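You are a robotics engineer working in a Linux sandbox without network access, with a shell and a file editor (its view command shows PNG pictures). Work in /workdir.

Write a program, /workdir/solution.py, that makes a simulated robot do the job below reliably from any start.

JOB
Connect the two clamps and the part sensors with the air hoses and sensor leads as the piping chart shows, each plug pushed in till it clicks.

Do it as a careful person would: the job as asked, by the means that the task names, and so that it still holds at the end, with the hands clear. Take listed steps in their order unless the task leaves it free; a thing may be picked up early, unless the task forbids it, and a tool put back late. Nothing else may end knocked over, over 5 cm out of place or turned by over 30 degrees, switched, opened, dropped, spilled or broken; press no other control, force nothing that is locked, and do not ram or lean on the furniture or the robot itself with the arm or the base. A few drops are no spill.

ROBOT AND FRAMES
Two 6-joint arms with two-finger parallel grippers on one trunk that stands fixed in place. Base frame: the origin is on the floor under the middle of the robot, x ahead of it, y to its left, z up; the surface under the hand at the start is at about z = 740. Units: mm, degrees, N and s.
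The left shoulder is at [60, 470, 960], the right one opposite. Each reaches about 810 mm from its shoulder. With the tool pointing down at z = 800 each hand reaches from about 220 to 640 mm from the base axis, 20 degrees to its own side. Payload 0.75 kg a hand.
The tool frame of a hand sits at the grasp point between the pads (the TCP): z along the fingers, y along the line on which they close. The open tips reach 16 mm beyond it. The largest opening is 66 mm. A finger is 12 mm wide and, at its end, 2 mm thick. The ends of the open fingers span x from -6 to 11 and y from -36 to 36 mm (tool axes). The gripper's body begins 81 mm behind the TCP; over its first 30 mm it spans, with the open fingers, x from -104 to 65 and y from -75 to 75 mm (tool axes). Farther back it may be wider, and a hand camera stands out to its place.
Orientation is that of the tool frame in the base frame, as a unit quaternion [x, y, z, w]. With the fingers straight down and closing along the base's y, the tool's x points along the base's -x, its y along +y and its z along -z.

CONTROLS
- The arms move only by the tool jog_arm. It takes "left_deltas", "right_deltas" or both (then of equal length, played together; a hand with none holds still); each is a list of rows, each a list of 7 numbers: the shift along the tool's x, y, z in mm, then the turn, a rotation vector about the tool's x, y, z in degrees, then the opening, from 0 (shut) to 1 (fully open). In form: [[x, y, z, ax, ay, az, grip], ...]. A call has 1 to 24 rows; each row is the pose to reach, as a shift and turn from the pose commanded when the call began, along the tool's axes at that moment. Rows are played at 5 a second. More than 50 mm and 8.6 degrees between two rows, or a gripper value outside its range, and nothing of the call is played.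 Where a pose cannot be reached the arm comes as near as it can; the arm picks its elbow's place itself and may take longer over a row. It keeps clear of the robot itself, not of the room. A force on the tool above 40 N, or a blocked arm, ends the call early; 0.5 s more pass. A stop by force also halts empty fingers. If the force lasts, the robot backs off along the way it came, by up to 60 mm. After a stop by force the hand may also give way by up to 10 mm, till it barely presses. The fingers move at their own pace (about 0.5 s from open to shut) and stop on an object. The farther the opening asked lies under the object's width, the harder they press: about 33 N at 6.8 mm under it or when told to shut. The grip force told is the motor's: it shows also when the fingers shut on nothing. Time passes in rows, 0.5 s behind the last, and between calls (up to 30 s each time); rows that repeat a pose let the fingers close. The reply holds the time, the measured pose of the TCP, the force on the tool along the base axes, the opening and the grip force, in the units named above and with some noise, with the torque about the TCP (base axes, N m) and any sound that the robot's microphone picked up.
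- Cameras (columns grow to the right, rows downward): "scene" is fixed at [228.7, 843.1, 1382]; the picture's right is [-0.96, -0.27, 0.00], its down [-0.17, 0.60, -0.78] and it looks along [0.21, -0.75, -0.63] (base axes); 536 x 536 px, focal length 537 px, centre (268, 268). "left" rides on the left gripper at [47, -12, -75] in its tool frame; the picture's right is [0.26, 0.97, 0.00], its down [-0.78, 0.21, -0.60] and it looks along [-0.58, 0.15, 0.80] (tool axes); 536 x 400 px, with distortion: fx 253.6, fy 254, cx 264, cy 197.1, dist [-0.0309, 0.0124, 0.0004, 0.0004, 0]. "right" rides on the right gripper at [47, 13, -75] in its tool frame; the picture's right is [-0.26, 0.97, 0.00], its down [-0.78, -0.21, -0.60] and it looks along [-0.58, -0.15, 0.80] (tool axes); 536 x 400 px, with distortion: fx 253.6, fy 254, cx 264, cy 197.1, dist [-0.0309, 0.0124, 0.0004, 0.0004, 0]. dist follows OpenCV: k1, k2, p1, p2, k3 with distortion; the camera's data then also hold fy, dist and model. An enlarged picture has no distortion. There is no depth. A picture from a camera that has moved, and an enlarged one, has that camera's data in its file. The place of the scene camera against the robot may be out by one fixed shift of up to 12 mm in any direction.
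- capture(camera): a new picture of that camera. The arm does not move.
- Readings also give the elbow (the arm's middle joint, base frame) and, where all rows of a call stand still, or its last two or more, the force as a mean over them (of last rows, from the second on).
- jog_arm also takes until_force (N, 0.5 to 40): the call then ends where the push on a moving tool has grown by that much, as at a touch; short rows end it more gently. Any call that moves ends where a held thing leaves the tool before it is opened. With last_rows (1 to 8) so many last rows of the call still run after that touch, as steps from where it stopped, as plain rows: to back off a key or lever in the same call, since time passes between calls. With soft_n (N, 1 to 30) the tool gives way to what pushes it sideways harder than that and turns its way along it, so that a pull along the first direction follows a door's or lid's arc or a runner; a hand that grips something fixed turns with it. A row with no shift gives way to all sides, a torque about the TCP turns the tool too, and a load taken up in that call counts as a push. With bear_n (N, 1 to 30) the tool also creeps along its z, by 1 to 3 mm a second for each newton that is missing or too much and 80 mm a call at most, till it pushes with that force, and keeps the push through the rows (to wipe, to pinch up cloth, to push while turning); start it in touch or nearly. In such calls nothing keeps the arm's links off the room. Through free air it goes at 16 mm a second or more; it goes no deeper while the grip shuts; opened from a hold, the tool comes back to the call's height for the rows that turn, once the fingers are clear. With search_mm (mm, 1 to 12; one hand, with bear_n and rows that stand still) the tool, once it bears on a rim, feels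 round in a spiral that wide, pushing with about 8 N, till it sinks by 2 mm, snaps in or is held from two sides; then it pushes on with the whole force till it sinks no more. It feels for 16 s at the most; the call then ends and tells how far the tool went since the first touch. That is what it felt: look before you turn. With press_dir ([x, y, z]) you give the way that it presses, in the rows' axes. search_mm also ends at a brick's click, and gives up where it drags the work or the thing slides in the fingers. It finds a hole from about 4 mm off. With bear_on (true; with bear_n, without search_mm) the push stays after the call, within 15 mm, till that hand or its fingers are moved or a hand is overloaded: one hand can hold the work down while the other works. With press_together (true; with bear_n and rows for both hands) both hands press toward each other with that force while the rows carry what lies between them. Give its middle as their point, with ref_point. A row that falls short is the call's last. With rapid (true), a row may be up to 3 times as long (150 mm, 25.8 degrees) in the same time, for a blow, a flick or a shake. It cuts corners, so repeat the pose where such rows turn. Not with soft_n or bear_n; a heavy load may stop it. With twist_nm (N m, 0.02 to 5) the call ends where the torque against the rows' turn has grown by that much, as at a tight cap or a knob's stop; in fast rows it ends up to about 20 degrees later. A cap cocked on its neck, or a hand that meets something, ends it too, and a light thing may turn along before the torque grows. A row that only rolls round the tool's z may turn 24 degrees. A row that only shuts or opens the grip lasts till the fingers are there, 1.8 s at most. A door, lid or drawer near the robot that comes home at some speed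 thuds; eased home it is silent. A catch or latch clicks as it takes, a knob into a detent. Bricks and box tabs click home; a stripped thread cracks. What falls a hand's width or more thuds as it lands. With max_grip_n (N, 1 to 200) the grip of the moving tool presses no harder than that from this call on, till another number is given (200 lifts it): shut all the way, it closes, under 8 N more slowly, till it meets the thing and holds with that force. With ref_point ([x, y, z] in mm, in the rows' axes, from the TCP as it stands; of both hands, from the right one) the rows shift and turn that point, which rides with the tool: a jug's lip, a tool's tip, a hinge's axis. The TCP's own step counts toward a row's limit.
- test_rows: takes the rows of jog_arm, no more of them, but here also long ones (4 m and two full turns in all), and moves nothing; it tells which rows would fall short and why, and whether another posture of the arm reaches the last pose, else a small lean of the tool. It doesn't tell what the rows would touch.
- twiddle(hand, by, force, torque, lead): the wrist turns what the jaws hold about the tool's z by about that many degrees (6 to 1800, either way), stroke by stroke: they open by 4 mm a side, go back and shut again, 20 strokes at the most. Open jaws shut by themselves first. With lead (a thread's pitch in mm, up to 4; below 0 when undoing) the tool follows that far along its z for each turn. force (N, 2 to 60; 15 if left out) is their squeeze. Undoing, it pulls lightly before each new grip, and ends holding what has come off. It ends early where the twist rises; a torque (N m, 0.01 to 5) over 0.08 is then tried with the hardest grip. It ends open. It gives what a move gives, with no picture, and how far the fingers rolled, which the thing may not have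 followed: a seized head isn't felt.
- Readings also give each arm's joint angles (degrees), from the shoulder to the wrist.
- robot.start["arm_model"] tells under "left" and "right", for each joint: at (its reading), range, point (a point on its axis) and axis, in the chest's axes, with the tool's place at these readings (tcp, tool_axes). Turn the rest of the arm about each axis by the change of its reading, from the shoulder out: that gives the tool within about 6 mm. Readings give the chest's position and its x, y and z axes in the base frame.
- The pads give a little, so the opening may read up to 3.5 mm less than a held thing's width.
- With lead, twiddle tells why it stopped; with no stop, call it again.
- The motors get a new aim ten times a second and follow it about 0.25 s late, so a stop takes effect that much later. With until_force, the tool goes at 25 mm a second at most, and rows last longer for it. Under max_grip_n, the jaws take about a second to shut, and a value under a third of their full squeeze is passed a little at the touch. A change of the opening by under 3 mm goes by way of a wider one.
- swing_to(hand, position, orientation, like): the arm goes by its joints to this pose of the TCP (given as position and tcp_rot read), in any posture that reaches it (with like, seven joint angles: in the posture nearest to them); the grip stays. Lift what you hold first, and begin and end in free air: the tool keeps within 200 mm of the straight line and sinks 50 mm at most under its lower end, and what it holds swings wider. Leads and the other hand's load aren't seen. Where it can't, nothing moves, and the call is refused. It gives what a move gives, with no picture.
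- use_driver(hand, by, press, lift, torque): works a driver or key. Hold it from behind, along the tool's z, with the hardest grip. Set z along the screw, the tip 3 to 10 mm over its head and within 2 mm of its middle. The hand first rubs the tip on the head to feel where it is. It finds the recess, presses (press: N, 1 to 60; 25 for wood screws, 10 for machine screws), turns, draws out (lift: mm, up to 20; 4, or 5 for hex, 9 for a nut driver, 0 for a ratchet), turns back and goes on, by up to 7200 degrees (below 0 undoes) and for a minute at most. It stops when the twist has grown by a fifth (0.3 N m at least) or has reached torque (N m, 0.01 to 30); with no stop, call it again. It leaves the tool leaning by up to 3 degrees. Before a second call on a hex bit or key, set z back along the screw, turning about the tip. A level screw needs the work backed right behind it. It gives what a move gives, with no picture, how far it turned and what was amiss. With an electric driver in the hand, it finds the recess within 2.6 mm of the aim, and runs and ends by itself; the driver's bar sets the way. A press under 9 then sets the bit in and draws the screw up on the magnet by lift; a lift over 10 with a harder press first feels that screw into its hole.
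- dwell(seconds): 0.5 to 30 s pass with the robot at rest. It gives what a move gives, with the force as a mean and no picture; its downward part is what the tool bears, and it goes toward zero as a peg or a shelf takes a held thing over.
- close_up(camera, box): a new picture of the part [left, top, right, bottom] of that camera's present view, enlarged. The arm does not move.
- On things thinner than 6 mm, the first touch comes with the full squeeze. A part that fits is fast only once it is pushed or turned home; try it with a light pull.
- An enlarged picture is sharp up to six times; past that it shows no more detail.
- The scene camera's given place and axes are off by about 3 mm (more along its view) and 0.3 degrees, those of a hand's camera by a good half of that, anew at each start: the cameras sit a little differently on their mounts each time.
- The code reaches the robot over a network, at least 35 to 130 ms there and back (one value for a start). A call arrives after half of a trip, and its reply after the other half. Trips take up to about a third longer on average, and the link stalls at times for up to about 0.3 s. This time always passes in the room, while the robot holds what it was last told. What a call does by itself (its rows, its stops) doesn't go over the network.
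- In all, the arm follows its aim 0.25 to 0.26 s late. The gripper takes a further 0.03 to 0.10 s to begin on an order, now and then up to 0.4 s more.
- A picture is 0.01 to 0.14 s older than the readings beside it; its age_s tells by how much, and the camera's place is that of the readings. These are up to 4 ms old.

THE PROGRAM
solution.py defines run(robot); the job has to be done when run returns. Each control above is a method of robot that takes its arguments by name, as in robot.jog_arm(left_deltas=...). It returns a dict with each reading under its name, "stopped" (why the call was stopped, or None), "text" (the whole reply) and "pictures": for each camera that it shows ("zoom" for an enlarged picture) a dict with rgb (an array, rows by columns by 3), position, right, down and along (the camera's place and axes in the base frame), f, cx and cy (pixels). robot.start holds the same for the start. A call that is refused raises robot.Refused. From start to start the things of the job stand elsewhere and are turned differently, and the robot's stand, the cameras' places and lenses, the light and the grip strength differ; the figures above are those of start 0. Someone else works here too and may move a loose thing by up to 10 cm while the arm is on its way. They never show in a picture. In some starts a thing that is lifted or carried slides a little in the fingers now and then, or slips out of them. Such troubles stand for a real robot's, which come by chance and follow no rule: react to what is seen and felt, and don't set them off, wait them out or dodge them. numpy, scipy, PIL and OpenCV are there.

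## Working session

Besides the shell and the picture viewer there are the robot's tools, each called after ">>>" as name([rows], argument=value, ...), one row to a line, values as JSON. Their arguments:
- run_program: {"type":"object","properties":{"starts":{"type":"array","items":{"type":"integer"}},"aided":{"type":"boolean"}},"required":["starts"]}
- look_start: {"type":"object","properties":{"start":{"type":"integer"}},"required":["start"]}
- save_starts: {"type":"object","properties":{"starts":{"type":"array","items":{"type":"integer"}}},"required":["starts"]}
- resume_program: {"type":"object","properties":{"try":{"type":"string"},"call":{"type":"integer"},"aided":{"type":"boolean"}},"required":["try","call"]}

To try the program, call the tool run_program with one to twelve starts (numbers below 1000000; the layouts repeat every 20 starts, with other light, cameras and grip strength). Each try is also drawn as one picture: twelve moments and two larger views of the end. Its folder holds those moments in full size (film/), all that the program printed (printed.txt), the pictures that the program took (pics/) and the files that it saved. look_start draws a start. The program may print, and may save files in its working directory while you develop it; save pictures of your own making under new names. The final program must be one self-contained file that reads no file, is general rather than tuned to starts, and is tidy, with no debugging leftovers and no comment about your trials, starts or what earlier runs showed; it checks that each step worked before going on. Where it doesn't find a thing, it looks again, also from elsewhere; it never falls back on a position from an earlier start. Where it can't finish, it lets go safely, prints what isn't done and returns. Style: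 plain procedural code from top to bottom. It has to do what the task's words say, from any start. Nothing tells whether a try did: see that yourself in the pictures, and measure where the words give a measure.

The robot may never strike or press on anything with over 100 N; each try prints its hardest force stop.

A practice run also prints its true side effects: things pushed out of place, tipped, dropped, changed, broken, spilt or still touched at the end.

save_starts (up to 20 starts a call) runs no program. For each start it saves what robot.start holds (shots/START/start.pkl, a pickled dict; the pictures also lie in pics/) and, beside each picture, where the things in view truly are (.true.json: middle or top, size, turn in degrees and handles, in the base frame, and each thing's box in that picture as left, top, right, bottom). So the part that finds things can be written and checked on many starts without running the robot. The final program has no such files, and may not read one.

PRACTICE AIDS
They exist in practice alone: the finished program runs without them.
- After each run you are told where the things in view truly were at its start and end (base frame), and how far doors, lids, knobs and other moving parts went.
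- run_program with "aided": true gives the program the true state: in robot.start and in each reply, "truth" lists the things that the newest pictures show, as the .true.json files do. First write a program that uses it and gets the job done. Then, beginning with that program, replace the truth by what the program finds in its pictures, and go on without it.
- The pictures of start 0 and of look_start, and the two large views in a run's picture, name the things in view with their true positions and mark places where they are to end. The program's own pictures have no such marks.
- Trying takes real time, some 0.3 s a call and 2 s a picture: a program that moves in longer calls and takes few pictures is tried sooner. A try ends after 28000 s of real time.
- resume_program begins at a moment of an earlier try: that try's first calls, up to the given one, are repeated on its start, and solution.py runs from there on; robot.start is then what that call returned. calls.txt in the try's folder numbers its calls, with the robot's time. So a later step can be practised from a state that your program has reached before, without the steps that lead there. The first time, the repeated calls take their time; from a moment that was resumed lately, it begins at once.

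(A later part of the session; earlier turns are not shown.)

```bash
cd /workdir && sed -n 461,900p solution.py
```

```text
    """Points on the rims of the labels and holes, the rims' directions there, and the channel that shows them."""
    points, outward, channels = [], [], []
    for name, (x, y) in SOCKETS.items():
        colour = SOCKET_COLOUR[name]
        middle, half = np.array([x - 18.1, y, LABEL_TOP]), 10.8 if len(name) == 1 else 16.9
        for sign in (-1, 1):
            points += [middle + (6 * sign, half * share, 0) for share in np.linspace(-0.85, 0.85, 7)]
            points += [middle + (6 * share, half * sign, 0) for share in np.linspace(-0.7, 0.7, 4)]
            outward += [sign * X] * 7 + [sign * Y] * 4
        ring = circle(12)
        points += list((x, y, SOCKET_TOP) + ring * (5.18 if colour == "yellow" else 4.32))
        outward += list(ring)
        channels += [CHANNEL[colour]] * 22 + [CHANNEL["black"]] * 12
    return np.array(points), np.cross(Z, outward), np.array(channels)


PLATE_EDGES = plate_edges()


def contrast(view):
    """Yellowness, blueness and darkness, each against the brightness round about."""
    red, green, blue = cv2.split(blur(view.rgb * view.arm.gains.astype(np.float32), 0.7))
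    bright = np.maximum(np.maximum(red, green), blue)
    return np.dstack([np.minimum(red, green) - blue, blue - red, -bright]) / (blur(bright, 12) + 25)[..., None]


def track_plate(view, maps, camera, reaches, spread):
    """Fits the camera's pose in the plate's frame to the rims; gives it, its information and the rims that fit."""
    points, tangents, channels = PLATE_EDGES
    first = placed = inverse(camera)
    prior = np.diag(np.repeat(spread, 3) ** -2.0)
    for reach in reaches:
        seen = apply(placed, points)
        spots, normals = edge_normals(view, seen, tangents @ placed[:3, :3].T)
        offsets = np.arange(-reach - 2, reach + 3)
        profiles = sample(maps, spots[:, None] + offsets[:, None] * normals[:, None])[np.arange(len(seen)), :, channels]
        misses, found = best_peaks(profiles[:, :-2] - profiles[:, 2:], offsets[1:-1], reach, 0.1, 0.35)
        found &= (seen[:, 2] > 20) & (sample(view.free, spots) > 0.9)
        rates = edge_rates(view, seen, normals)
        step, information = robust_step(rates, misses, found, reach, prior, twist(placed @ inverse(first)))
        placed = untwist(step) @ placed
    return inverse(placed), information, int((found & (np.abs(misses - rates @ step) < 0.8)).sum())


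def slide_plate(view, maps, camera, span):
    """The camera turned so that the plate's rims lie best on the picture, searched over so many pixels."""
    points, tangents, channels = PLATE_EDGES
    placed = inverse(camera)
    spots, normals = edge_normals(view, apply(placed, points), tangents @ placed[:3, :3].T)
    shifts = np.mgrid[-span:span + 1:2, -span:span + 1:2].reshape(2, -1).T
    moved, soft, out = spots[:, None] + shifts, blur(maps, 1.5), 2.5 * normals[:, None]
    rise = (sample(soft, moved - out) - sample(soft, moved + out))[np.arange(len(spots)), :, channels]
    shift = shifts[(np.clip(rise, -0.3, 0.3) * sample(view.free, moved)).sum(0).argmax()]
    middle = np.average(spots, 0, sample(view.free, spots) + 1e-9)
    before, after = rays(view, np.array([middle, middle + shift])) @ view.pose[:3, :3]
    return camera @ pose(turn(np.cross(after, before)), np.zeros(3))


def search_plate(view, maps):
    """The likeliest poses of the camera in the plate's frame, from one picture with a poorly known pose."""
    marks = [(x - 18, y, CHANNEL[SOCKET_COLOUR[name]]) for name, (x, y) in SOCKETS.items()]
    marks += [(x, y, CHANNEL["black"]) for x, y in SOCKETS.values()] + [(45, 150, 1), (45, -150, 1)]
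    marks = np.array(marks)
    spots = np.clip(blur(maps, 1.5) - blur(maps, 5), -0.25, 0.25) * cv2.erode(view.free, np.ones((7, 7)))[..., None]
    x, y = np.meshgrid(np.arange(270, 811, 3.0), np.arange(-660, 661, 3.0), indexing="ij")
    ground = np.dstack([x, y, np.full_like(x, TABLE + 47)])
    rows, columns = len(x) - 80, len(x[0]) - 200
    found = []
    for tilt in np.radians(np.mgrid[-6:7:3, -6:7:3, :1].reshape(3, -1).T):
        camera = pose(turn(tilt) @ view.pose[:3, :3], view.pose[:3, 3])
        flat = sample(spots, pixels(view, apply(inverse(camera), ground)))
        for yaw in np.radians(np.arange(-20, 21, 2)):
            cells = (marks[:, :2] @ turn(yaw * Z)[:2, :2].T / 3 + (40, 100)).round().astype(int).clip(0, (80, 200))
            score = sum(flat[i:i + rows, j:j + columns, channel] for (i, j), channel in zip(cells, marks[:, 2]))
            i, j = np.unravel_index(score.argmax(), score.shape)
            found.append((score[i, j], inverse(pose(turn(yaw * Z), ground[i + 40, j + 100] - 47 * Z)) @ camera))
    return [camera for _, camera in sorted(found, key=lambda item: -item[0])[:10]]


def plate_pose(place):
    return pose(turn(place[3] * Z), place[:3])


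def calibrate(cell):
    """Fits the plate's place and the errors of both arms to all the sightings of the plate."""
    arms = list(cell.arms.values())
    groups = [[np.array(column) for column in zip(*cell.sightings[arm.name])] for arm in arms]
    spread = np.r_[300, 300, 1.5, 1, ERROR_SPREAD, ERROR_SPREAD]
    usual = np.r_[540, 0, TABLE, np.zeros(33)]

    def misses(guess):
        parts = []
        for arm, errors, group in zip(arms, guess[4:].reshape(2, 16), groups):
            if group:
                q, mount, seen, weight = group
                miss = twist(inverse(plate_pose(guess[:4]) @ seen) @ camera_pose(arm, q, mount, errors))
                parts.append((weight @ miss[..., None])[..., 0])
        return np.vstack(parts)

    guess = np.r_[cell.place, arms[0].errors, arms[1].errors]
    for scale in (1000, 10, 4, 4):
        miss = misses(guess)
        rates = np.array([(misses(guess + step) - miss).ravel() * 1e4 for step in np.diag(spread) * 1e-4])
        trust = np.repeat(1 / (1 + (length(miss) / scale) ** 2), 6)
        guess = guess - spread * np.linalg.solve((rates * trust) @ rates.T + np.eye(36),
                                                 (rates * trust) @ miss.ravel() + (guess - usual) / spread)
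    cell.place, cell.plate = guess[:4], plate_pose(guess[:4])
    arms[0].errors, arms[1].errors = guess[4:].reshape(2, 16)
    take_reply(cell, cell.reply)


def sight_plate(cell, view):
    """Looks for the plate in a picture. Where it shows, learns from it and sets the picture's pose by it."""
    arm, maps = view.arm, contrast(view)
    if not cell.sightings[arm.name]:
        guesses, reaches, spread = search_plate(view, maps), (8, 5, 3, 2, 2), (0.06, 20)
    elif not arm.calibrated:
        guesses = [slide_plate(view, maps, inverse(cell.plate) @ view.pose, 30)]
        reaches, spread = (8, 5, 3, 2, 2), (0.04, 12)
    else:
        guesses, reaches, spread = [inverse(cell.plate) @ view.pose], (9, 5, 3, 2, 2), (0.01, 3)
    fits = [track_plate(view, maps, guess, reaches, spread) for guess in guesses]
    camera, information, view.rims = max(fits, key=lambda fit: fit[2])
    if view.rims < (40 if arm.calibrated else 110):
        return False
    doubt = np.linalg.inv(information + 1e-6 * np.eye(6)) + np.diag(np.repeat([0.0025, 0.7], 3) ** 2)
    if not any(cell.sightings.values()):
        plate = view.pose @ inverse(camera)
        cell.place = np.r_[plate[:2, 3], TABLE, np.arctan2(plate[1, 0], plate[0, 0])]
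    cell.sightings[arm.name].append((view.q, view.mount, camera, np.linalg.cholesky(np.linalg.inv(doubt)).T))
    calibrate(cell)
    view.pose = cell.plate @ camera
    return True


def balance_colours(cell, view):
    """Sets the camera's colour gains so that the table in front of the plate gets its usual colour."""
    ground = np.mgrid[-260:-90:4, -450:450:4, :1].reshape(3, -1).T
    spots = project(view, apply(cell.plate, ground))
    colours = sample(view.rgb, spots)[sample(view.free, spots) > 0.9]
    if len(colours) > 300:
        gains = np.array([1.0, 0.95, 0.76]) / np.median(colours / (colours.sum(1, keepdims=True) + 1), 0)
        view.arm.gains = gains / gains[1]


def socket_point(cell, name):
    return apply(cell.plate, np.r_[SOCKETS[name], SOCKET_TOP])


# ---------------------------------------------------------------- keeping clear, and looking about

HIGH = 1000.0
FINGERTIP = [(-2, 0, 16), (8, 0, 16), (-2, 2, 16), (8, 2, 16)]
FINGER_SECTIONS = [(0, -6, 11, 6), (-18, -15, 16, 12), (-36, -24, 21, 18), (-55, -33, 27, 24)]
FINGER = [(x, y, z) for z, low, high, thick in FINGER_SECTIONS for x in (low, high) for y in (0, thick)]
BODY = ([(x, y, z) for x in (-33, 27) for y in (0, 19, 38, 57, 75) for z in (-81, -112)]
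        + [(x, y, z) for x, z in ((65, -72), (65, -92), (45, -60), (-104, -96), (-85, -90), (-60, -90), (-104, -125))
           for y in (0, 24)] + [(x, 35, z) for x in (-35, 35) for z in (-150, -200)])


def hand_points(opening):
    """Points on the outside of the hand, the eight on the fingertips first."""
    half = np.vstack([np.array(FINGERTIP + FINGER) + opening / 2 * Y, BODY])
    return np.stack([half, half * [1, -1, 1]], 1).reshape(-1, 3)


def box_gap(points, boxes):
    x, y, z = (points[..., axis, None] for axis in range(3))
    x0, x1, y0, y1, top = np.array(boxes, float).T
    return np.maximum(np.maximum(np.maximum(x0 - x, x - x1), np.maximum(y0 - y, y - y1)), z - top).min(-1)


def free_space(cell, points):
    """Distance from points to the stand, the plate's blocks, the chart and the plugs that are in."""
    boxes = [(x0, x1, *sorted((side * y0, side * y1)), top) for x0, x1, y0, y1, top in BLOCKS for side in (1, -1)]
    for name, (x, y) in SOCKETS.items():
        boxes.append((x - 10, x + 10, y - 10, y + 10, 125 if name in cell.seated else SOCKET_TOP))
    return np.minimum(box_gap(apply(inverse(cell.plate), points), boxes), box_gap(points, [STAND]))


def clearance(cell, tools, opening):
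    """How near the hand comes to fixed things at these poses. The fingertips may brush the table."""
    points = np.einsum("...ij,pj->...pi", tools[..., :3, :3], hand_points(opening)) + tools[..., None, :3, 3]
    height = points[..., 2] - cell.place[2]
    height[..., :24] += 10
    return np.minimum(free_space(cell, points), height).min(-1)


def raised(arm, q, height):
    """The posture with the tool straight above where it is at q, at that height if it is not higher."""
    tool = forward(arm, q)
    for rise in np.linspace(0, max(0.0, height - tool[2, 3]), 5)[1:]:
        higher, room = backward(arm, shifted(tool, rise * Z), np.sign(q[4]))
        if room < 0 or np.abs(higher - q).max() > 0.7:
            higher = polish(arm, q, shifted(tool, rise * Z), 3, 5)
        q = higher
    return q


def travel(cell, arm, goal):
    """Takes the empty hand to a posture: up, across above the lines, and down."""
    for height in HIGH + np.array([-10, 30, 70, 110]):
        up, over = raised(arm, arm.true_q, height), raised(arm, goal, height)
        tools = forward(arm, joint_path(arm, up, over, 20))
        if (hand_points(arm.opening) @ tools[:, 2, :3].T + tools[:, 2, 3]).min() > HIGH - 45:
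            break
    drive(cell, arm, [up, over, goal])


def park(cell, arm):
    """Puts the hand out of the way, high up at its own side."""
    place = np.array([300, SIDES[arm.name] * 500, 1110])
    if length(arm.tool[:3, 3] - place) > 40:
        travel(cell, arm, backward(arm, pose(attitude(0, 0), place), 1)[0])


def make_way(cell, arm):
    cell.last = arm
    for other in cell.arms.values():
        if other is not arm:
            park(cell, other)


def joint_travel(begin, end):
    """A measure of the effort of going from one posture to another, in radians."""
    return np.abs(end - begin).max(-1) + 0.3 * np.abs(end - begin).sum(-1) + 0.7 * (begin[..., 4] * end[..., 4] < 0)


def sight_lines(arm, tools, points):
    """For each tool pose and each point: the way from the camera to it, and how well it would show (0 to 1)."""
    cameras = tools @ arm.mount
    ways = points - cameras[:, None, :3, 3]
    seen = ways @ cameras[:, :3, :3]
    u, v = SIDES[arm.name] * seen[..., 0] / np.maximum(seen[..., 2], 1), seen[..., 1] / np.maximum(seen[..., 2], 1)
    free = (v < np.maximum(-0.36, -0.23 + 0.47 * (u - 0.34)) * (u > -0.28) - 0.36 * (u <= -0.28)) | (
        (u > -0.26 - 0.54 * np.maximum(v + 0.2, 0)) & (u < 0.24 + 0.18 * np.maximum(v, 0)))
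    free &= (np.abs(u) < 0.98) & (np.abs(v) < 0.73)
    return unit(ways), free * np.minimum(1, 340 / length(ways)) ** 2


def viewpoints(cell, arm, points, leans):
    """Postures high over the points that the arm can take, with their sight lines."""
    middle = points.mean(0)[:2] + cell.random.uniform(-30, 30, 2)
    places = np.mgrid[-240:181:60, -320:321:80, :1].reshape(3, -1).T + (*middle, HIGH)
    turns = np.array([attitude(heading, lean) for heading in range(-150, 151, 30) for lean in leans])
    tools = pose(turns[:, None], places[places[:, 0] > 200]).reshape(-1, 4, 4)
    q, room = backward(arm, tools, 1)
    usable = (room > 10) & (q[:, 4] > 0.35)
    return q[usable], *sight_lines(arm, tools[usable], points)


def view_from(cell, arm, q):
    make_way(cell, arm)
    arm.opening = FULL_OPENING
    travel(cell, arm, q)
    return take_view(cell, arm)


def survey(cell, views, count, points, axes):
    """Adds pictures from above to the views, chosen so that lines along the axes at the points show from two places."""
    def broadside(ways):
        return np.minimum(1, length(np.cross(ways, axes)) / 0.8) ** 2

    choices = [(arm, *viewpoints(cell, arm, points, (-38, -20, 0))) for arm in cell.arms.values()]
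    for _ in range(count):
        offers = []
        for arm, q, ways, shows in choices:
            worth, cover = shows ** 2 * broadside(ways), np.zeros(len(points))
            for view in views:
                sights = points - view.pose[:3, 3]
                seen = sample(view.free, project(view, points)) * np.minimum(1, 340 / length(sights)) ** 4
                seen = seen * broadside(unit(sights))
                worth = worth * (1 - seen * np.maximum(0, 1 - length(np.cross(ways, unit(sights))) / 0.3))
                cover += seen
            worth = (worth * 0.5 ** cover).mean(1) / (0.5 ** cover).mean() - 0.025 * joint_travel(arm.true_q, q)
            if len(q):
                offers.append((worth.max() - 0.08 * (arm is not cell.last), arm, q[worth.argmax()]))
        if offers:
            views.append(view_from(cell, *max(offers, key=lambda offer: offer[0])[1:]))
            sight_plate(cell, views[-1])


def learn_arm(cell, arm):
    """Finds the plate with this arm's camera and learns the arm's errors from views of it in varied postures."""
    labels = np.array([(x - 10, y, LABEL_TOP) for x, y in SOCKETS.values()])
    tried = []
    for _ in range(10):
        q, _, shows = viewpoints(cell, arm, apply(cell.plate, labels), (-38, -15, 10))
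        worth = np.minimum(shows.mean(1) / (0.45 if cell.sightings[arm.name] else 1), 1)
        for earlier in tried:
            worth = worth * np.minimum(1, 0.1 + length(q - earlier) / 1.8)
        tried.append(q[(worth - 0.03 * joint_travel(arm.true_q, q)).argmax()])
        view = view_from(cell, arm, tried[-1])
        if sight_plate(cell, view):
            balance_colours(cell, view)
        if len(cell.sightings[arm.name]) == 5:
            break
    if len(cell.sightings[arm.name]) < 3:
        raise Trouble(f"the {arm.name} camera sees too little of the plate")
    arm.calibrated = True


def close_view(cell, arm, point, size):
    """An enlarged picture of so many mm round a point."""
    seen = apply(inverse(arm.tool @ arm.mount), point)
    half = float(np.clip(arm.focal * size / 2 / seen[2], 45, 200))
    u, v = np.clip(arm.focal * seen[:2] / seen[2] + arm.centre, half, (536 - half, 400 - half))
    return take_view(cell, arm, [float(u - half), float(v - half), float(u + half), float(v + half)])



# ---------------------------------------------------------------- plugs and sockets seen from near by

STEM = {"yellow": 10.0, "blue": 14.0, "black": 14.0}
NUT_END, BODY_END, BOOT_END = 10.0, 28.0, 36.0  # behind the plug's shoulder


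def solid_edges(sides, rings, roll=0.0):
    """Edges of a round or six-sided part with these rings (height, radius), the top one first.

    A row holds a point on an edge, the edge's direction, the normals of its two faces, and 1 if it is sharp.
    """
    spokes = turn((roll + np.arange(sides + 1) * 2 * np.pi / sides)[:, None] * Z) @ X
    corners = np.array([spokes * radius + height * Z for height, radius in rings])
    flanks = unit(np.cross(np.diff(corners, axis=0)[:, 1:], np.diff(corners[1:], axis=1)))
    faces = [[Z] * sides, *flanks, [-Z] * sides]
    rows = []
    for ring, side in np.ndindex(len(rings), sides):
        edges = [(corners[ring, side + 1], faces[ring][side], 1)]
        if ring + 1 < len(rings):
            edges.append((corners[ring + 1, side], faces[ring + 1][side - 1], sides == 6))
        for end, face, sharp in edges:
            way = end - corners[ring, side]
            count = int(length(way) / (1.4 if sides == 6 else 0.7) + 0.3)
            rows += [np.r_[corners[ring, side] + way * (k + 0.5) / count, unit(way), faces[ring + 1][side], face, sharp]
                     for k in range(count)]
    return np.array(rows)


def plug_edges(colour):
    """A plug's edges. Its frame has the origin at the shoulder and z towards the tip."""
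    stem, (round_radius, radius) = STEM[colour], (4.9, 8.82) if colour == "yellow" else (4.0, 9.0)
    tip = solid_edges(40, [(stem, round_radius - 1.15), (stem - 1.2, round_radius), (0, round_radius)])
    grip = solid_edges(6, [(0, radius - 0.95), (-0.85, radius), (0.85 - NUT_END, radius), (-NUT_END, radius - 0.95),
                           (-0.85 - NUT_END, radius), (0.85 - BODY_END, radius), (-BODY_END, radius - 0.95)])
    boot = solid_edges(40, [(-BODY_END, 5.05), (-BOOT_END, 3.65)])
    return np.vstack([tip[tip[:, 2] > 2.5], grip, boot[boot[:, 2] < -BODY_END - 1.5]])


def socket_edges(name):
    """The edges of a socket's collar, hole and label, about the middle of its mouth."""
    lead = SOCKET_COLOUR[name] == "yellow"
    radius, half = 10.42 if lead else 10.5, 11 if len(name) == 1 else 17
    collar = solid_edges(48 if lead else 6, [(0, radius - 0.95), (-1, radius), (-7, radius)], np.radians(15))
    marks = [(spoke * (5.4 if lead else 4.4), np.cross(Z, spoke)) for spoke in circle(32)]
    for sign in (-1, 1):
        marks += [((6 * sign - 18, half * share, -6.9), Y) for share in np.linspace(-0.92, 0.92, 20)]
        marks += [((6 * share - 18, half * sign, -6.9), X) for share in np.linspace(-0.85, 0.85, 14)]
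    return np.vstack([collar, [np.r_[point, way, Z, Z, 1] for point, way in marks]])


PLUG_EDGES = {colour: plug_edges(colour) for colour in STEM}


def facing(edges, placed):
    """Those edges of a part, placed so in the camera's frame, that face the camera."""
    ways = inverse(placed)[:3, 3] - edges[:, :3]
    one, other = (ways * edges[:, 6:9]).sum(1) > 0, (ways * edges[:, 9:12]).sum(1) > 0
    return edges[np.where(edges[:, 12] > 0, one | other, one ^ other)]


def edge_spots(view, edges, placed):
    return edge_normals(view, apply(placed, edges[:, :3]), edges[:, 3:6] @ placed[:3, :3].T)


def track_part(view, image, edges, placed, spread, reaches=(8, 6, 4, 3, 2, 2)):
    """Fits a part's pose in the camera's frame to the picture's edges; gives it and the share of edges that fit."""
    first, prior = placed, np.diag(np.array(spread) ** -2.0)
    for reach in reaches:
        shown = facing(edges, placed)
        spots, normals = edge_spots(view, shown, placed)
        offsets = np.arange(-reach - 2, reach + 3)
        profiles = sample(image, spots[:, None] + offsets[:, None] * normals[:, None])
        strength = length(profiles[:, 2:] - profiles[:, :-2]) / (profiles.mean((1, 2))[:, None] + 30)
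        misses, found = best_peaks(strength, offsets[1:-1], reach, 0.07, 0.3)
        free = sample(view.free, spots) > 0.9
        pulls = edge_rates(view, apply(placed, shown[:, :3]), normals)[:, 3:] @ placed[:3, :3]
        rates = np.c_[np.cross(shown[:, :3], pulls), pulls]
        step, _ = robust_step(rates, misses, 0.3 * found * free, reach, prior, twist(inverse(first) @ placed))
        placed = placed @ untwist(step)
    fitting = found & free & (np.abs(misses - rates @ step) < 0.7)
    return placed, fitting.sum() / max(free.sum(), 0.6 * len(free))


def find_part(view, edges, guesses, span, spread, tries=6):
    """Seeks a part within so many mm of any of the guessed poses. Gives the fits (pose, share), the best first."""
    image, soft = blur(view.rgb, 0.7), blur(view.rgb, 2.0)
    slopes = [cv2.Sobel(soft, -1, *order, scale=0.5) / (soft.mean(2, keepdims=True) + 30) for order in ((1, 0), (0, 1))]
    tensor = np.dstack([(a * b).sum(2) * view.free for a, b in ((slopes[0],) * 2, slopes, (slopes[1],) * 2)])
    starts = []
    for placed in inverse(view.pose) @ guesses:
        shown = facing(edges, placed)
        spots, normals = edge_spots(view, shown[::len(shown) // 100 + 1], placed)
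        scale = view.focal[0] / max(placed[2, 3], 50)
        count = int(span * scale / 3)
        shifts = 3 * np.mgrid[-count:count + 1, -count:count + 1].reshape(2, -1).T
        values = sample(tensor, spots[:, None] + shifts)
        across_edge = (values * (normals[:, [0, 0, 1]] * normals[:, [0, 1, 1]] * [1, 2, 1])[:, None]).sum(2).clip(0)
        along_edge = (values[..., 0] + values[..., 2] - across_edge).clip(0)
        score = np.clip(np.sqrt(across_edge) - 2 * np.sqrt(along_edge), 0, 0.3).mean(0)
        for _ in range(2):
            at = score.argmax()
            starts.append((score[at], shifted(placed, np.r_[shifts[at] / scale, 0])))
            score = score * (length(shifts - shifts[at]) > 7)
    fits = [track_part(view, image, edges, start, spread) for _, start in sorted(starts, key=lambda s: -s[0])[:tries]]
    return [(view.pose @ placed, share) for placed, share in sorted(fits, key=lambda fit: -fit[1])]


def plug_frame(point, axis):
    upper, _ = across(axis)
    return pose(np.stack([upper, np.cross(axis, upper), axis], -1), point)


def swung(frame, axes, angles):
    """A plug's pose turned about the middle of its body: by each combination of the angles about these axes."""
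    middle = apply(frame, -GRIP_BACK * Z)
    turns = np.eye(3)
    for axis, degrees in zip(axes, angles):
        turns = (turn(np.radians(degrees)[:, None] * axis)[:, None] @ turns).reshape(-1, 3, 3)
    return pose(turns, middle - turns @ middle) @ frame


def see_held(view, held):
    """Measures anew how the plug sits in the fingers; tells whether it shows there."""
    arm, edges, spread = view.arm, PLUG_EDGES[held.colour], (0.15, 0.15, 0.2, 3, 3, 3)
    frame = arm.tool @ held.frame
    placed, share = track_part(view, blur(view.rgb, 0.7), edges, inverse(view.pose) @ frame, spread, (4, 3, 2, 2))
    fits = [(view.pose @ placed, share)]
    if share < max(0.9 * held.share, 0.5) or length(fits[0][0][:3, 3] - frame[:3, 3]) > 0.8:
        guesses = swung(frame, (frame[:3, 2], arm.tool[:3, 1]), ((-20, 0, 20), np.arange(-32, 33, 8)))
```

```bash
cd /workdir && sed -n 901,1330p solution.py
```

```text
        fits += find_part(view, edges, guesses, 7, spread, 8)
    frame, held.share = max(fits, key=lambda fit: fit[1])
    if held.share > 0.3:
        held.frame = inverse(arm.tool) @ frame
    return held.share > 0.3


def see_socket(cell, view, name, guess, span, held):
    """Where the socket's mouth is, going by the arm's readings, or None if it does not show."""
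    frame = view.arm.tool @ held.frame
    edges = PLUG_EDGES[held.colour][:, :3]
    for part in (edges[edges[:, 2] > 0], edges[edges[:, 2] <= 0]):
        fill_hull(view.free, view, apply(frame, part * (1.15, 1.15, 1.04)), 0)
    guesses = pose(cell.plate[:3, :3], guess + np.array([[-0.5], [0], [0.5]]) * span * unit(guess - view.pose[:3, 3]))
    found, view.share = find_part(view, socket_edges(name), guesses, span, (0.008, 0.008, 0.008, 3, 3, 3))[0]
    return found[:3, 3] if view.share > 0.35 else None

# ---------------------------------------------------------------- finding plugs and following their lines

BRASS, STEEL, PALE_LEAD = 3, 4, 5
PARTS = {"yellow": [0, STEEL, 2], "blue": [1, BRASS, STEEL], "black": [2, BRASS, STEEL]}  # body, nut, stem
LINE_LENGTH = {"yellow": 315.0, "blue": 305.0, "black": 305.0}
# Tests for a plug: places along it, places to the side, height towards the camera, part, whether it shows, weight.
PLUG_TESTS = [
    ((-13, -19, -25), (-5, 0, 5), 6, 0, True, 1.0), ((-14, -24), (-13, 13), 0, 0, False, 0.6),
    ((-7, -3), (-5, 0, 5), 6, 1, True, 0.6), ((-5,), (-13, 13), 0, 1, False, 0.15),
    ((4.5, 8), (0,), 3, 2, True, 0.4), ((-6, -3), (-4, 4), 6, 0, False, 0.5),
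    ((-34, -40, -46), (0,), 1, 0, True, 0.5), ((-42,), (-9, 9), 0, 0, False, 0.3),
]
# Ever wider searches for a plug from near by: span, turns in the picture, tilts out of it, shifts along the sight line.
PLUG_SEARCHES = [
    (12, (-8, 0, 8), (0,), (0,)), (18, (-18, -9, 0, 9, 18), (-20, 0, 20), (0,)),
    (18, (-14, 0, 14), (-45, -35, 35, 45), (0,)), (18, (-12, 0, 12), (-25, 0, 25), (-22, 22)),
]
STAGES = (9, 15, 21)  # the steps, of thirty, at which two traces may meet
BENDS = np.vstack([size * circle(count)[:, :2] for size, count in ((0, 1), (0.12, 6), (0.28, 8), (0.55, 10))])


def ramp(values, low, high):
    return np.clip((values - low) / (high - low), 0, 1)


def disc(radius):
    return cv2.getStructuringElement(cv2.MORPH_ELLIPSE, (2 * radius + 1,) * 2)


def materials(view):
    """How much each pixel looks yellow, blue, black, like brass, like steel, and like a lead paled by glare."""
    if not hasattr(view, "materials"):
        red, _, blue = cv2.split(blur(view.rgb * view.arm.gains.astype(np.float32), 0.6))
        bright, cool = np.maximum(red, blue), (blue - red) / (blue + red + 20)
        table = max(median(bright[(np.abs(cool + 0.13) < 0.06) & (view.free > 0) & (bright > 80)]), 100)
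        black = ramp(bright / table, 0.68, 0.42) * ramp(np.abs(cool), 0.4, 0.22)
        ridge = ramp(cv2.morphologyEx(-cool, cv2.MORPH_TOPHAT, disc(6)), 0.04, 0.1)
        view.materials = np.dstack([
            ramp(cool, -0.22, -0.42) * ramp(bright / table, 0.45, 0.7), ramp(cool, 0.12, 0.3), black,
            ramp(cool, -0.18, -0.3), ramp(cool, -0.11, -0.04) * ramp(cool, 0.3, 0.2) * (1 - black),
            ridge * ramp(cool, -0.17, -0.25) * ramp(bright / table, 0.85, 1.05)])
    return view.materials


def plug_likeness(view, colour, middles, axes):
    """How much the picture looks like a plug with its body's middle and its axis there, and how well it would show."""
    image = np.dstack([materials(view)[..., PARTS[colour]], view.free])
    ways = view.pose[:3, 3] - middles
    sides = np.cross(axes, unit(ways))
    frames = np.stack([axes, unit(sides), np.cross(unit(sides), axes)], -2)
    likeness, shown = 1.0, np.minimum(1, length(sides) / 0.72) ** 2.5 * np.minimum(1, 380 / length(ways))
    for along, beside, out, part, present, weight in PLUG_TESTS:
        places = np.array([(a + GRIP_BACK, b, out) for a in along for b in beside])
        values = sample(image, project(view, middles[..., None, :] + places @ frames)).mean(-2)
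        share = values[..., part] if present else 1 - values[..., part]
        likeness = likeness * (0.08 + 0.92 * (share * values[..., 3] + 0.5 * (1 - values[..., 3]))) ** weight
        shown = shown * values[..., 3] ** (3 * weight)
    return likeness, shown


def plug_score(cell, views, colour, middles, axes):
    """How well such plugs agree with all the views. It takes more views to believe in one that is off the table."""
    likeness, shown = np.moveaxis([plug_likeness(view, colour, middles, axes) for view in views], 1, 0)
    lowest = np.minimum(middles[..., 2] + (GRIP_BACK + 8) * axes[..., 2] - 5, middles[..., 2] - 8) - cell.place[2]
    gap = np.minimum(lowest, free_space(cell, middles) - 8)
    prior = np.interp(gap, (-13, -1), (0.3, 1)) * np.interp(axes[..., 2], (-1, 0, 1), (0.85, 1, 0.7))
    return (likeness * shown).sum(0) / (shown.sum(0) + np.interp(lowest, (3, 14), (0.15, 0.7))) * prior


def plug_seeds(view, colour):
    """Rays through the blobs that could be bodies of plugs."""
    body, nut = (materials(view)[..., part] for part in PARTS[colour][:2])
    blobs = (blur(body, 4) - blur(body, 10)) * cv2.dilate(blur(nut * (1 - body), 1.5), disc(16)) * view.free
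    rows, columns = np.nonzero((blobs == cv2.dilate(blobs, disc(4))) & (blobs > 0.07))
    best = np.argsort(-blobs[rows, columns])[:40]
    return rays(view, np.c_[columns, rows][best].astype(float))


def distinct(points, scores, distance):
    """Indices of the best-scoring points that lie so far from all better ones."""
    kept = []
    for index in np.argsort(-scores):
        if all(length(points[index] - points[other]) > distance for other in kept):
            kept.append(index)
    return kept


def new_plug(colour, point, axis, score, socket=None):
    """A plug: point is its shoulder, and the axis runs towards its tip."""
    return SimpleNamespace(colour=colour, point=point, axis=axis, score=score, socket=socket, mate=None, sure=False)


def own_sights(views, colour, middle, axis, others):
    """The sight lines along which a plug shows there that is none of the others."""
    sights = []
    for view in views:
        likeness, shown = plug_likeness(view, colour, middle, axis)
        sight = unit(middle - view.pose[:3, 3])
        apart = [length(np.cross(other.point - GRIP_BACK * other.axis - middle, sight)) for other in others]
        if likeness > 0.2 and shown > 0.25 and min(apart, default=99) > 12:
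            sights.append(sight)
    return np.array(sights)


def find_plugs(cell, views, colour):
    """The loose plugs of a colour that the views show; those that show from two places are sure."""
    headings, tilts = np.radians(np.mgrid[0:360:15, 0:61:30].reshape(2, -1))
    ways = np.c_[np.cos(headings) * np.cos(tilts), np.sin(headings) * np.cos(tilts), -np.sin(tilts)]
    heights = cell.place[2] + np.array([8, 16, 24, 32, 43, 55, 68, 82, 100, 125])
    seeds = []
    for view in views:
        for ray in plug_seeds(view, colour):
            middles = view.pose[:3, 3] + ray * ((heights - view.pose[2, 3]) / min(ray[2], -0.2))[:, None]
            likeness, shown = plug_likeness(view, colour, middles[1] + 0 * ways, ways)
            tried = np.argsort(-likeness * shown)[:8]
            if likeness[tried[0]] > 0.1:
                options = np.concatenate(np.broadcast_arrays(middles[:, None], ways[tried]), -1).reshape(-1, 6)
                scores = plug_score(cell, views, colour, options[:, :3], options[:, 3:])
                seeds.append(np.r_[options[scores.argmax()], scores.max()])
    if not seeds:
        return []
    seeds = np.array(seeds)
    best = seeds[distinct(seeds[:, :3], seeds[:, 6], 5)[:24], :6]
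    noise = np.random.default_rng(0).normal(size=(8, 120, 6)) * [3, 3, 5, 0.2, 0.2, 0.3]
    noise[:, 0] = 0
    for shake, size in zip(noise, (1, 1, 0.7, 0.7, 0.5, 0.4, 0.3, 0.2)):
        options = best[:, None] + size * shake
        options[..., 3:] = unit(options[..., 3:])
        scores = plug_score(cell, views, colour, options[..., :3], options[..., 3:])
        best = np.take_along_axis(options, np.argsort(-scores)[:, :5, None], 1).mean(1)
    scores, plugs = scores.max(1), []
    for index in np.argsort(-scores)[:(scores > 0.25).sum()]:
        middle, axis = best[index, :3], unit(best[index, 3:])
        sights = own_sights(views, colour, middle, axis, plugs)
        seated = [length(middle - socket_point(cell, name) - GRIP_BACK * Z) for name in cell.seated]
        if len(sights) and min(seated, default=99) > 16:
            plugs.append(new_plug(colour, middle + GRIP_BACK * axis, axis, scores[index]))
            plugs[-1].sure = length(np.cross(sights[:, None], sights)).max() > 0.2
    return plugs


def line_maps(cell, view, colour):
    """For each pixel: how much it speaks for a line of that colour (-1 to 1), and whether it is free.

    The want of a line counts for less where a block may hide it.
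    """
    own = materials(view)[..., [0, PALE_LEAD] if colour == "yellow" else PARTS[colour][:1]].max(2)
    broad = cv2.morphologyEx(own, cv2.MORPH_OPEN, disc(9))
    thin = blur(cv2.dilate(own - broad, disc(1)), 1.3)
    least = 0.6 * np.delete(materials(view)[..., :3], PARTS[colour][0], 2).max(2) - 1
    for x0, x1, y0, y1, top in BLOCKS[1:-1]:
        for side in (1, -1):
            corners = np.array([(x, side * y, z) for x in (x0, x1) for y in (y0, y1) for z in (7, top)])
            fill_hull(least, view, apply(cell.plate, corners), -0.4)
    return np.dstack([np.maximum(2 * thin - 1 + broad, least) * view.free, view.free])


def trace(cell, views, maps, plug):
    """Follows a line from a plug in thirty steps.

    Gives, for each count of steps, the courses that it may have taken, their last directions and their scores.
    """
    step, stages = LINE_LENGTH[plug.colour] / 30, {}
    courses, ways, scores = (plug.point - BOOT_END * plug.axis)[None, None], -plug.axis[None], np.zeros(1)
    for count in range(1, 31):
        ways = unit(ways[:, None] + BENDS @ np.stack(across(ways), 1)).reshape(-1, 3)
        points = np.repeat(courses[:, -1], len(BENDS), 0) + step * ways
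        both = np.array([points, points - step / 2 * ways])
        votes, seen = sum(sample(image, project(view, both)).mean(0) for view, image in zip(views, maps)).T
        scores = (scores[:, None] - 1.1 * length(BENDS) ** 1.5).ravel() + votes / np.maximum(seen, 1.6)
        height = points[:, 2] - cell.place[2]
        scores -= 0.3 * np.maximum(0, -height) + 0.01 * np.maximum(0, height - 150)
        order = np.argsort(-scores)
        _, first = np.unique((points[order] // 4) @ [1e6, 1e3, 1], return_index=True)
        kept = order[np.sort(first)[:400 if count <= max(STAGES) else 150]]
        courses = np.concatenate([courses[kept // len(BENDS)], points[kept, None]], 1)
        stages[count] = courses, ways, scores = courses, ways[kept], scores[kept]
    return stages


def join(one, other):
    """The best line between two traced plugs: its course, and its score less twice the shortfall against their own."""
    offers = []
    for count in STAGES:
        (courses, ways, scores), (far_courses, far_ways, far_scores) = one.trace[count], other.trace[30 - count]
        gaps, kinks = cdist(courses[:, -1], far_courses[:, -1], "sqeuclidean"), cdist(ways, -far_ways, "sqeuclidean")
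        sums = scores[:, None] + far_scores - gaps / 15 ** 2 - 2 * kinks
        near, far = np.unravel_index(sums.argmax(), sums.shape)
        course = np.vstack([courses[near], far_courses[far, -2::-1]])
        offers.append((course, 3 * sums.max() - 2 * (scores[0] + far_scores[0])))
    return max(offers, key=lambda offer: offer[1])


def half_plugged(cell, colour):
    """The sockets that hold a line of this colour whose other end is loose."""
    return [one for _, own, *pair in CHART for one, other in (pair, pair[::-1])
            if own == colour and one in cell.seated and other not in cell.seated]


def find_lines(cell, views, colour, least, spotted=None):
    """The ends of this colour's open lines: loose plugs that show so well at least or were spotted, and seated ones.

    Each gets its line's course, a worth for how well that shows and, as its mate, the plug at the other end if found.
    """
    ends = [plug for plug in find_plugs(cell, views, colour) if plug.score > least][:10]
    if spotted is not None:
        ends = [plug for plug in ends if length(plug.point - spotted[:3, 3]) > 12]
        ends.append(new_plug(colour, spotted[:3, 3], spotted[:3, 2], 0.6))
        ends[-1].sure = True
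    ends += [new_plug(colour, socket_point(cell, name), -Z, 1.0, name) for name in half_plugged(cell, colour)]
    maps = [line_maps(cell, view, colour) for view in views]
    for end in ends:
        end.trace = trace(cell, views, maps, end)
        end.course, end.worth = end.trace[30][0][0], end.trace[15][2][0]
    lines = [(*join(one, other), one, other) for k, one in enumerate(ends) for other in ends[:k]
             if length(one.point - other.point) < LINE_LENGTH[colour] + 2 * BOOT_END + 15]
    for course, worth, one, other in sorted(lines, key=lambda line: -line[1] - 20 * line[2].score * line[3].score):
        if worth > 11 and one.mate is None and other.mate is None:
            one.mate, one.course, other.mate, other.course = other, course, one, course[::-1]
            one.worth = other.worth = worth
    return ends


def see_plug(view, plug):
    """The exact pose of a plug in a picture from near by, or None."""
    ray, level = unit(plug.point - view.pose[:3, 3]), unit(np.cross(plug.axis, plug.point - view.pose[:3, 3]))
    for span, swings, tilts, depths in PLUG_SEARCHES:
        guesses = np.vstack([swung(plug_frame(plug.point + depth * ray, plug.axis), (plug.axis, ray, level),
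                                   ((0, 20, 40), swings, tilts)) for depth in depths])
        offers = []
        for frame, share in find_part(view, PLUG_EDGES[plug.colour], guesses, span, (0.2, 0.2, 0.2, 5, 5, 5), 8):
            likeness, _ = plug_likeness(view, plug.colour, apply(frame, -GRIP_BACK * Z), frame[:3, 2])
            aside = length(np.cross(frame[:3, 3] - plug.point, ray))
            if share > 0.38 and likeness > 0.2:
                offers.append((share * likeness ** 0.3 * np.exp(-(aside / 25) ** 2), frame))
        if offers:
            return max(offers, key=lambda offer: offer[0])[1]
    return None


def room_beside(view, frame, sideways):
    """How far from a plug's axis the next line or plug begins, on the nearer side."""
    offsets = np.arange(11.0, 23)
    along = apply(frame, np.arange(-26, -7, 3)[:, None] * Z) - 3 * Z
    places = along[:, None] + (np.array([[1], [-1]]) * offsets)[:, None, :, None] * sideways
    spots = project(view, places)
    clutter = (sample(materials(view)[..., :4].max(2) * view.free, spots)).mean(1).max(0)
    return offsets[clutter > 0.4].min(initial=23)

# ---------------------------------------------------------------- taking a plug and pushing it in

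GRIP_POINT = np.array([3.0, 0.0, 10.0])  # where the fingers hold a plug's body, in the tool's frame
GRIP_BACK = 17.0  # how far that place lies behind the plug's shoulder
PICK_OPENING, RELEASE_OPENING = 32.0, 27.0
STAND_OFF, HOVER = 45.0, 13.0
HEADINGS = np.arange(-60, 61, 10)
SWAYS = np.radians([(0, 0, 0)] * 3 + [(0, 2, 3), (0, -2, -3), (2, 0, 3), (-2, 0, -3)])
TOO_COSTLY = 30.0


def grip_pose(point, axis, side, lean):
    """The tool holding a plug at that point. It comes from that side, at the angle lean to the plug's axis."""
    cos, sin = np.cos(np.radians(lean))[..., None], np.sin(np.radians(lean))[..., None]
    forth, front = cos * axis - sin * side, sin * axis + cos * side
    rotation = np.stack([front, np.cross(forth, front), forth], -1)
    return pose(rotation, point - rotation @ GRIP_POINT)


def backed_off(tool, distance):
    return shifted(tool, -distance * tool[..., :3, 2])


def posture_cost(q, room):
    """Grows near the joints' limits and near a straight wrist."""
    return (np.where(room < 1.5, 1e3, np.maximum(0, 12 - room) / 8) + np.maximum(0, 0.5 - np.abs(q[..., 4])) * 6)


def nearness_cost(gap):
    return np.maximum(0, 8 - gap) * 0.15 + np.maximum(0, 2 - gap) * 1.5


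def seat_options(cell, arm, point, axis, socket):
    """Tool poses that seat a plug held so, one for each heading and bend of the wrist: pose, posture and cost."""
    forth = unit(Z - axis * axis[2])
    upright = grip_pose(np.zeros(3), -Z, -turn((np.radians(HEADINGS) + cell.place[3])[:, None] * Z) @ X, np.array(90.0))
    tools = shifted(upright, socket_point(cell, socket) - upright[:, :3, 3]) @ inverse(
        pose(np.stack([axis, np.cross(forth, axis), forth], 1), point))
    cost = nearness_cost(clearance(cell, tools, RELEASE_OPENING)) + (HEADINGS / 30) ** 2
    options = []
    for branch in (1, -1):
        q, room = backward(arm, np.array([tools, shifted(tools, 30 * Z)]), branch)
        options.append((tools, q[0], cost + posture_cost(q, room).max(0)))
    return [np.concatenate(column) for column in zip(*options)]


def plan_grip(cell, plug, socket, only=None):
    """The best way to take a plug so that it can go in the socket, if any: arm, lean, side, posture and cost."""
    upper, level = across(plug.axis)
    rolls = np.radians(np.r_[-30:31:6, 45:316:15])
    sides = np.cos(rolls)[:, None] * upper + np.sin(rolls)[:, None] * level
    best = SimpleNamespace(cost=np.inf)
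    for lean in (50.0, 56.0, 62.0, 68.0, 73.0):
        tools = grip_pose(plug.point - GRIP_BACK * plug.axis, plug.axis, sides, np.array(lean))
        both = np.array([tools, backed_off(tools, STAND_OFF)])
        gap = np.minimum(clearance(cell, tools, PICK_OPENING), clearance(cell, both[1], FULL_OPENING) - 5)
        cost = nearness_cost(gap) + abs(lean - 58) / 25
        cost += 12 * tools[:, 2, 1] ** 2 + 4 * np.maximum(0, tools[:, 2, 2] + 0.5)
        axis = np.array([np.sin(np.radians(lean)), 0, np.cos(np.radians(lean))])
        for arm in [only] if only else cell.arms.values():
            seats = seat_options(cell, arm, GRIP_POINT + GRIP_BACK * axis, axis, socket) if socket else None
            for branch in (1, -1):
                q, room = backward(arm, both, branch)
                total = cost + posture_cost(q, room).max(0) + (1.5 if only else 0.1) * joint_travel(arm.true_q, q[1])
                if seats:
                    total += (seats[2] + 0.4 * joint_travel(q[0][:, None], seats[1])).min(1)
                at = total.argmin()
                if total[at] < best.cost:
                    best = SimpleNamespace(cost=total[at], arm=arm, lean=lean, side=sides[at], q=q[1, at])
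    return best


def socket_view(cell, arm):
    middle = 264 + SIDES[arm.name] * 8
    return take_view(cell, arm, [middle - 120, 0, middle + 120, 177])


def fitted(cell, grip, frame):
    """The tool pose that gives this grip on a plug with that pose."""
    axis = frame[:3, 2]
    side = unit(grip.side - axis * (grip.side @ axis))
    tool = grip_pose(apply(frame, -GRIP_BACK * Z), axis, side, np.array(grip.lean))
    return shifted(tool, max(0.0, cell.place[2] + 5 - apply(tool, GRIP_POINT)[2]) * Z)


def approach(cell, plug, grip, socket):
    """Brings the open hand up to a plug and looks at it from there. Gives the grip, the plug's pose and the picture."""
    arm = grip.arm
    make_way(cell, arm)
    arm.opening = FULL_OPENING
    travel(cell, arm, grip.q)
    for _ in range(3):
        view = close_view(cell, arm, plug.point - 10 * plug.axis, 90)
        frame = see_plug(view, plug)
        if frame is None:
            raise Trouble(f"the {plug.colour} plug does not show where it was seen")
        tool = fitted(cell, grip, frame)
        if (length(frame[:3, 3] - plug.point) < 14 and frame[:3, 2] @ plug.axis > np.cos(np.radians(14))
                and backward(arm, tool, np.sign(grip.q[4]))[1] > 1 and clearance(cell, tool, PICK_OPENING) > -1):
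            break
        plug = new_plug(plug.colour, frame[:3, 3], frame[:3, 2], plug.score)
        grip = plan_grip(cell, plug, socket, arm)
        if grip.cost > TOO_COSTLY:
            raise Trouble(f"the {plug.colour} plug is out of reach")
        if np.abs(grip.q - arm.true_q).max() < 0.6:
            drive(cell, arm, [grip.q], 20)
        else:
            travel(cell, arm, grip.q)
    return grip, frame, view


def take(cell, plug, grip, socket):
    """Picks a plug up and checks how it sits in the fingers."""
    grip, frame, view = approach(cell, plug, grip, socket)
    arm, tool = grip.arm, fitted(cell, grip, frame)
    arm.opening = float(np.clip(2 * room_beside(view, frame, tool[:3, 1]) - 8, 23, PICK_OPENING))
    nudge(cell, arm, backed_off(tool, 18))
    unloaded = cell.reply[arm.name + "_wrist_force"][2]
    nudge(cell, arm, tool, 8, False)
    if cell.reply[arm.name + "_wrist_force"][2] > unloaded + 6:  # the fingertips bear on the table
        ease_off(cell, arm)
    held = SimpleNamespace(colour=plug.colour, frame=inverse(arm.tool) @ frame, share=1.0, source=arm.true_q)
    held.frame[1, 3] = 0
    set_opening(cell, arm, 0.0)
    if not 12.5 < arm.width < 19.5:
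        raise Trouble(f"the fingers closed to {arm.width} mm, not on the plug alone")
    arm.held = held
    nudge(cell, arm, shifted(arm.tool, 40 * Z), 15)
    if not see_held(socket_view(cell, arm), held):
        raise Trouble("the plug does not show in the fingers")
    return arm


def hanging(arm, before, point, direction, lean, leeway):
    """A posture that holds a plug about at the point, in that direction and with that lean.

    Where the arm needs it, the plug is up to so many degrees more upright; its line then arches farther and hangs less.
    """
    extra, short = np.mgrid[0:leeway + 1:5.0, 0:271:30].reshape(2, -1)
    points = point + (1.7 * extra - short)[:, None] * direction - 1.5 * extra[:, None] * Z * (leeway > 30)
    tools = grip_pose(points, direction, Z, lean + extra)
    q, room = map(np.concatenate, zip(backward(arm, tools, 1), backward(arm, tools, -1)))
    cost = 3 * posture_cost(q, room) + np.tile(extra / 25 + short / 30, 2) + joint_travel(before, q)
    if cost.min() > TOO_COSTLY:
        raise Trouble("the line cannot be laid out from this hold")
    return q[cost.argmin()]


def pull_free(cell, arm, spot):
    """Lifts the held line till it hangs clear of all others, and trails it down again with its far end at the spot."""
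    held, to_plate = arm.held, inverse(cell.plate)
    origin, axis = apply(to_plate @ arm.tool, GRIP_POINT), unit((to_plate @ arm.tool @ held.frame)[:3, 2] * [1, 1, 0])
    way, spot = np.copysign(1, axis[1]) * Y, apply(to_plate, spot)
    over = np.clip(origin - 170 * axis, (LANES[0], -900, 0), (LANES[-1] - 15, 900, 0))
    level = np.degrees(np.arccos(held.frame[2, 2]))
    postures = [arm.true_q]
    for point, height, direction, lean, leeway in (
            (origin - 30 * axis, origin[2] + 110, axis, level, 30), (over, 375, way, level - 15, 80),
            (spot + 100 * way, 375, way, level - 15, 80), (spot + 270 * way, 230, way, level - 10, 60),
            (spot + 350 * way, 55, way, level, 30), (spot + 358 * way, 9, way, level, 0)):
        point = apply(cell.plate, np.r_[point[:2], height])
        postures.append(hanging(arm, postures[-1], point, cell.plate[:3, :3] @ direction, lean, leeway))
    drive(cell, arm, postures[1:-1], 22)
    held.source = postures[-1]
```

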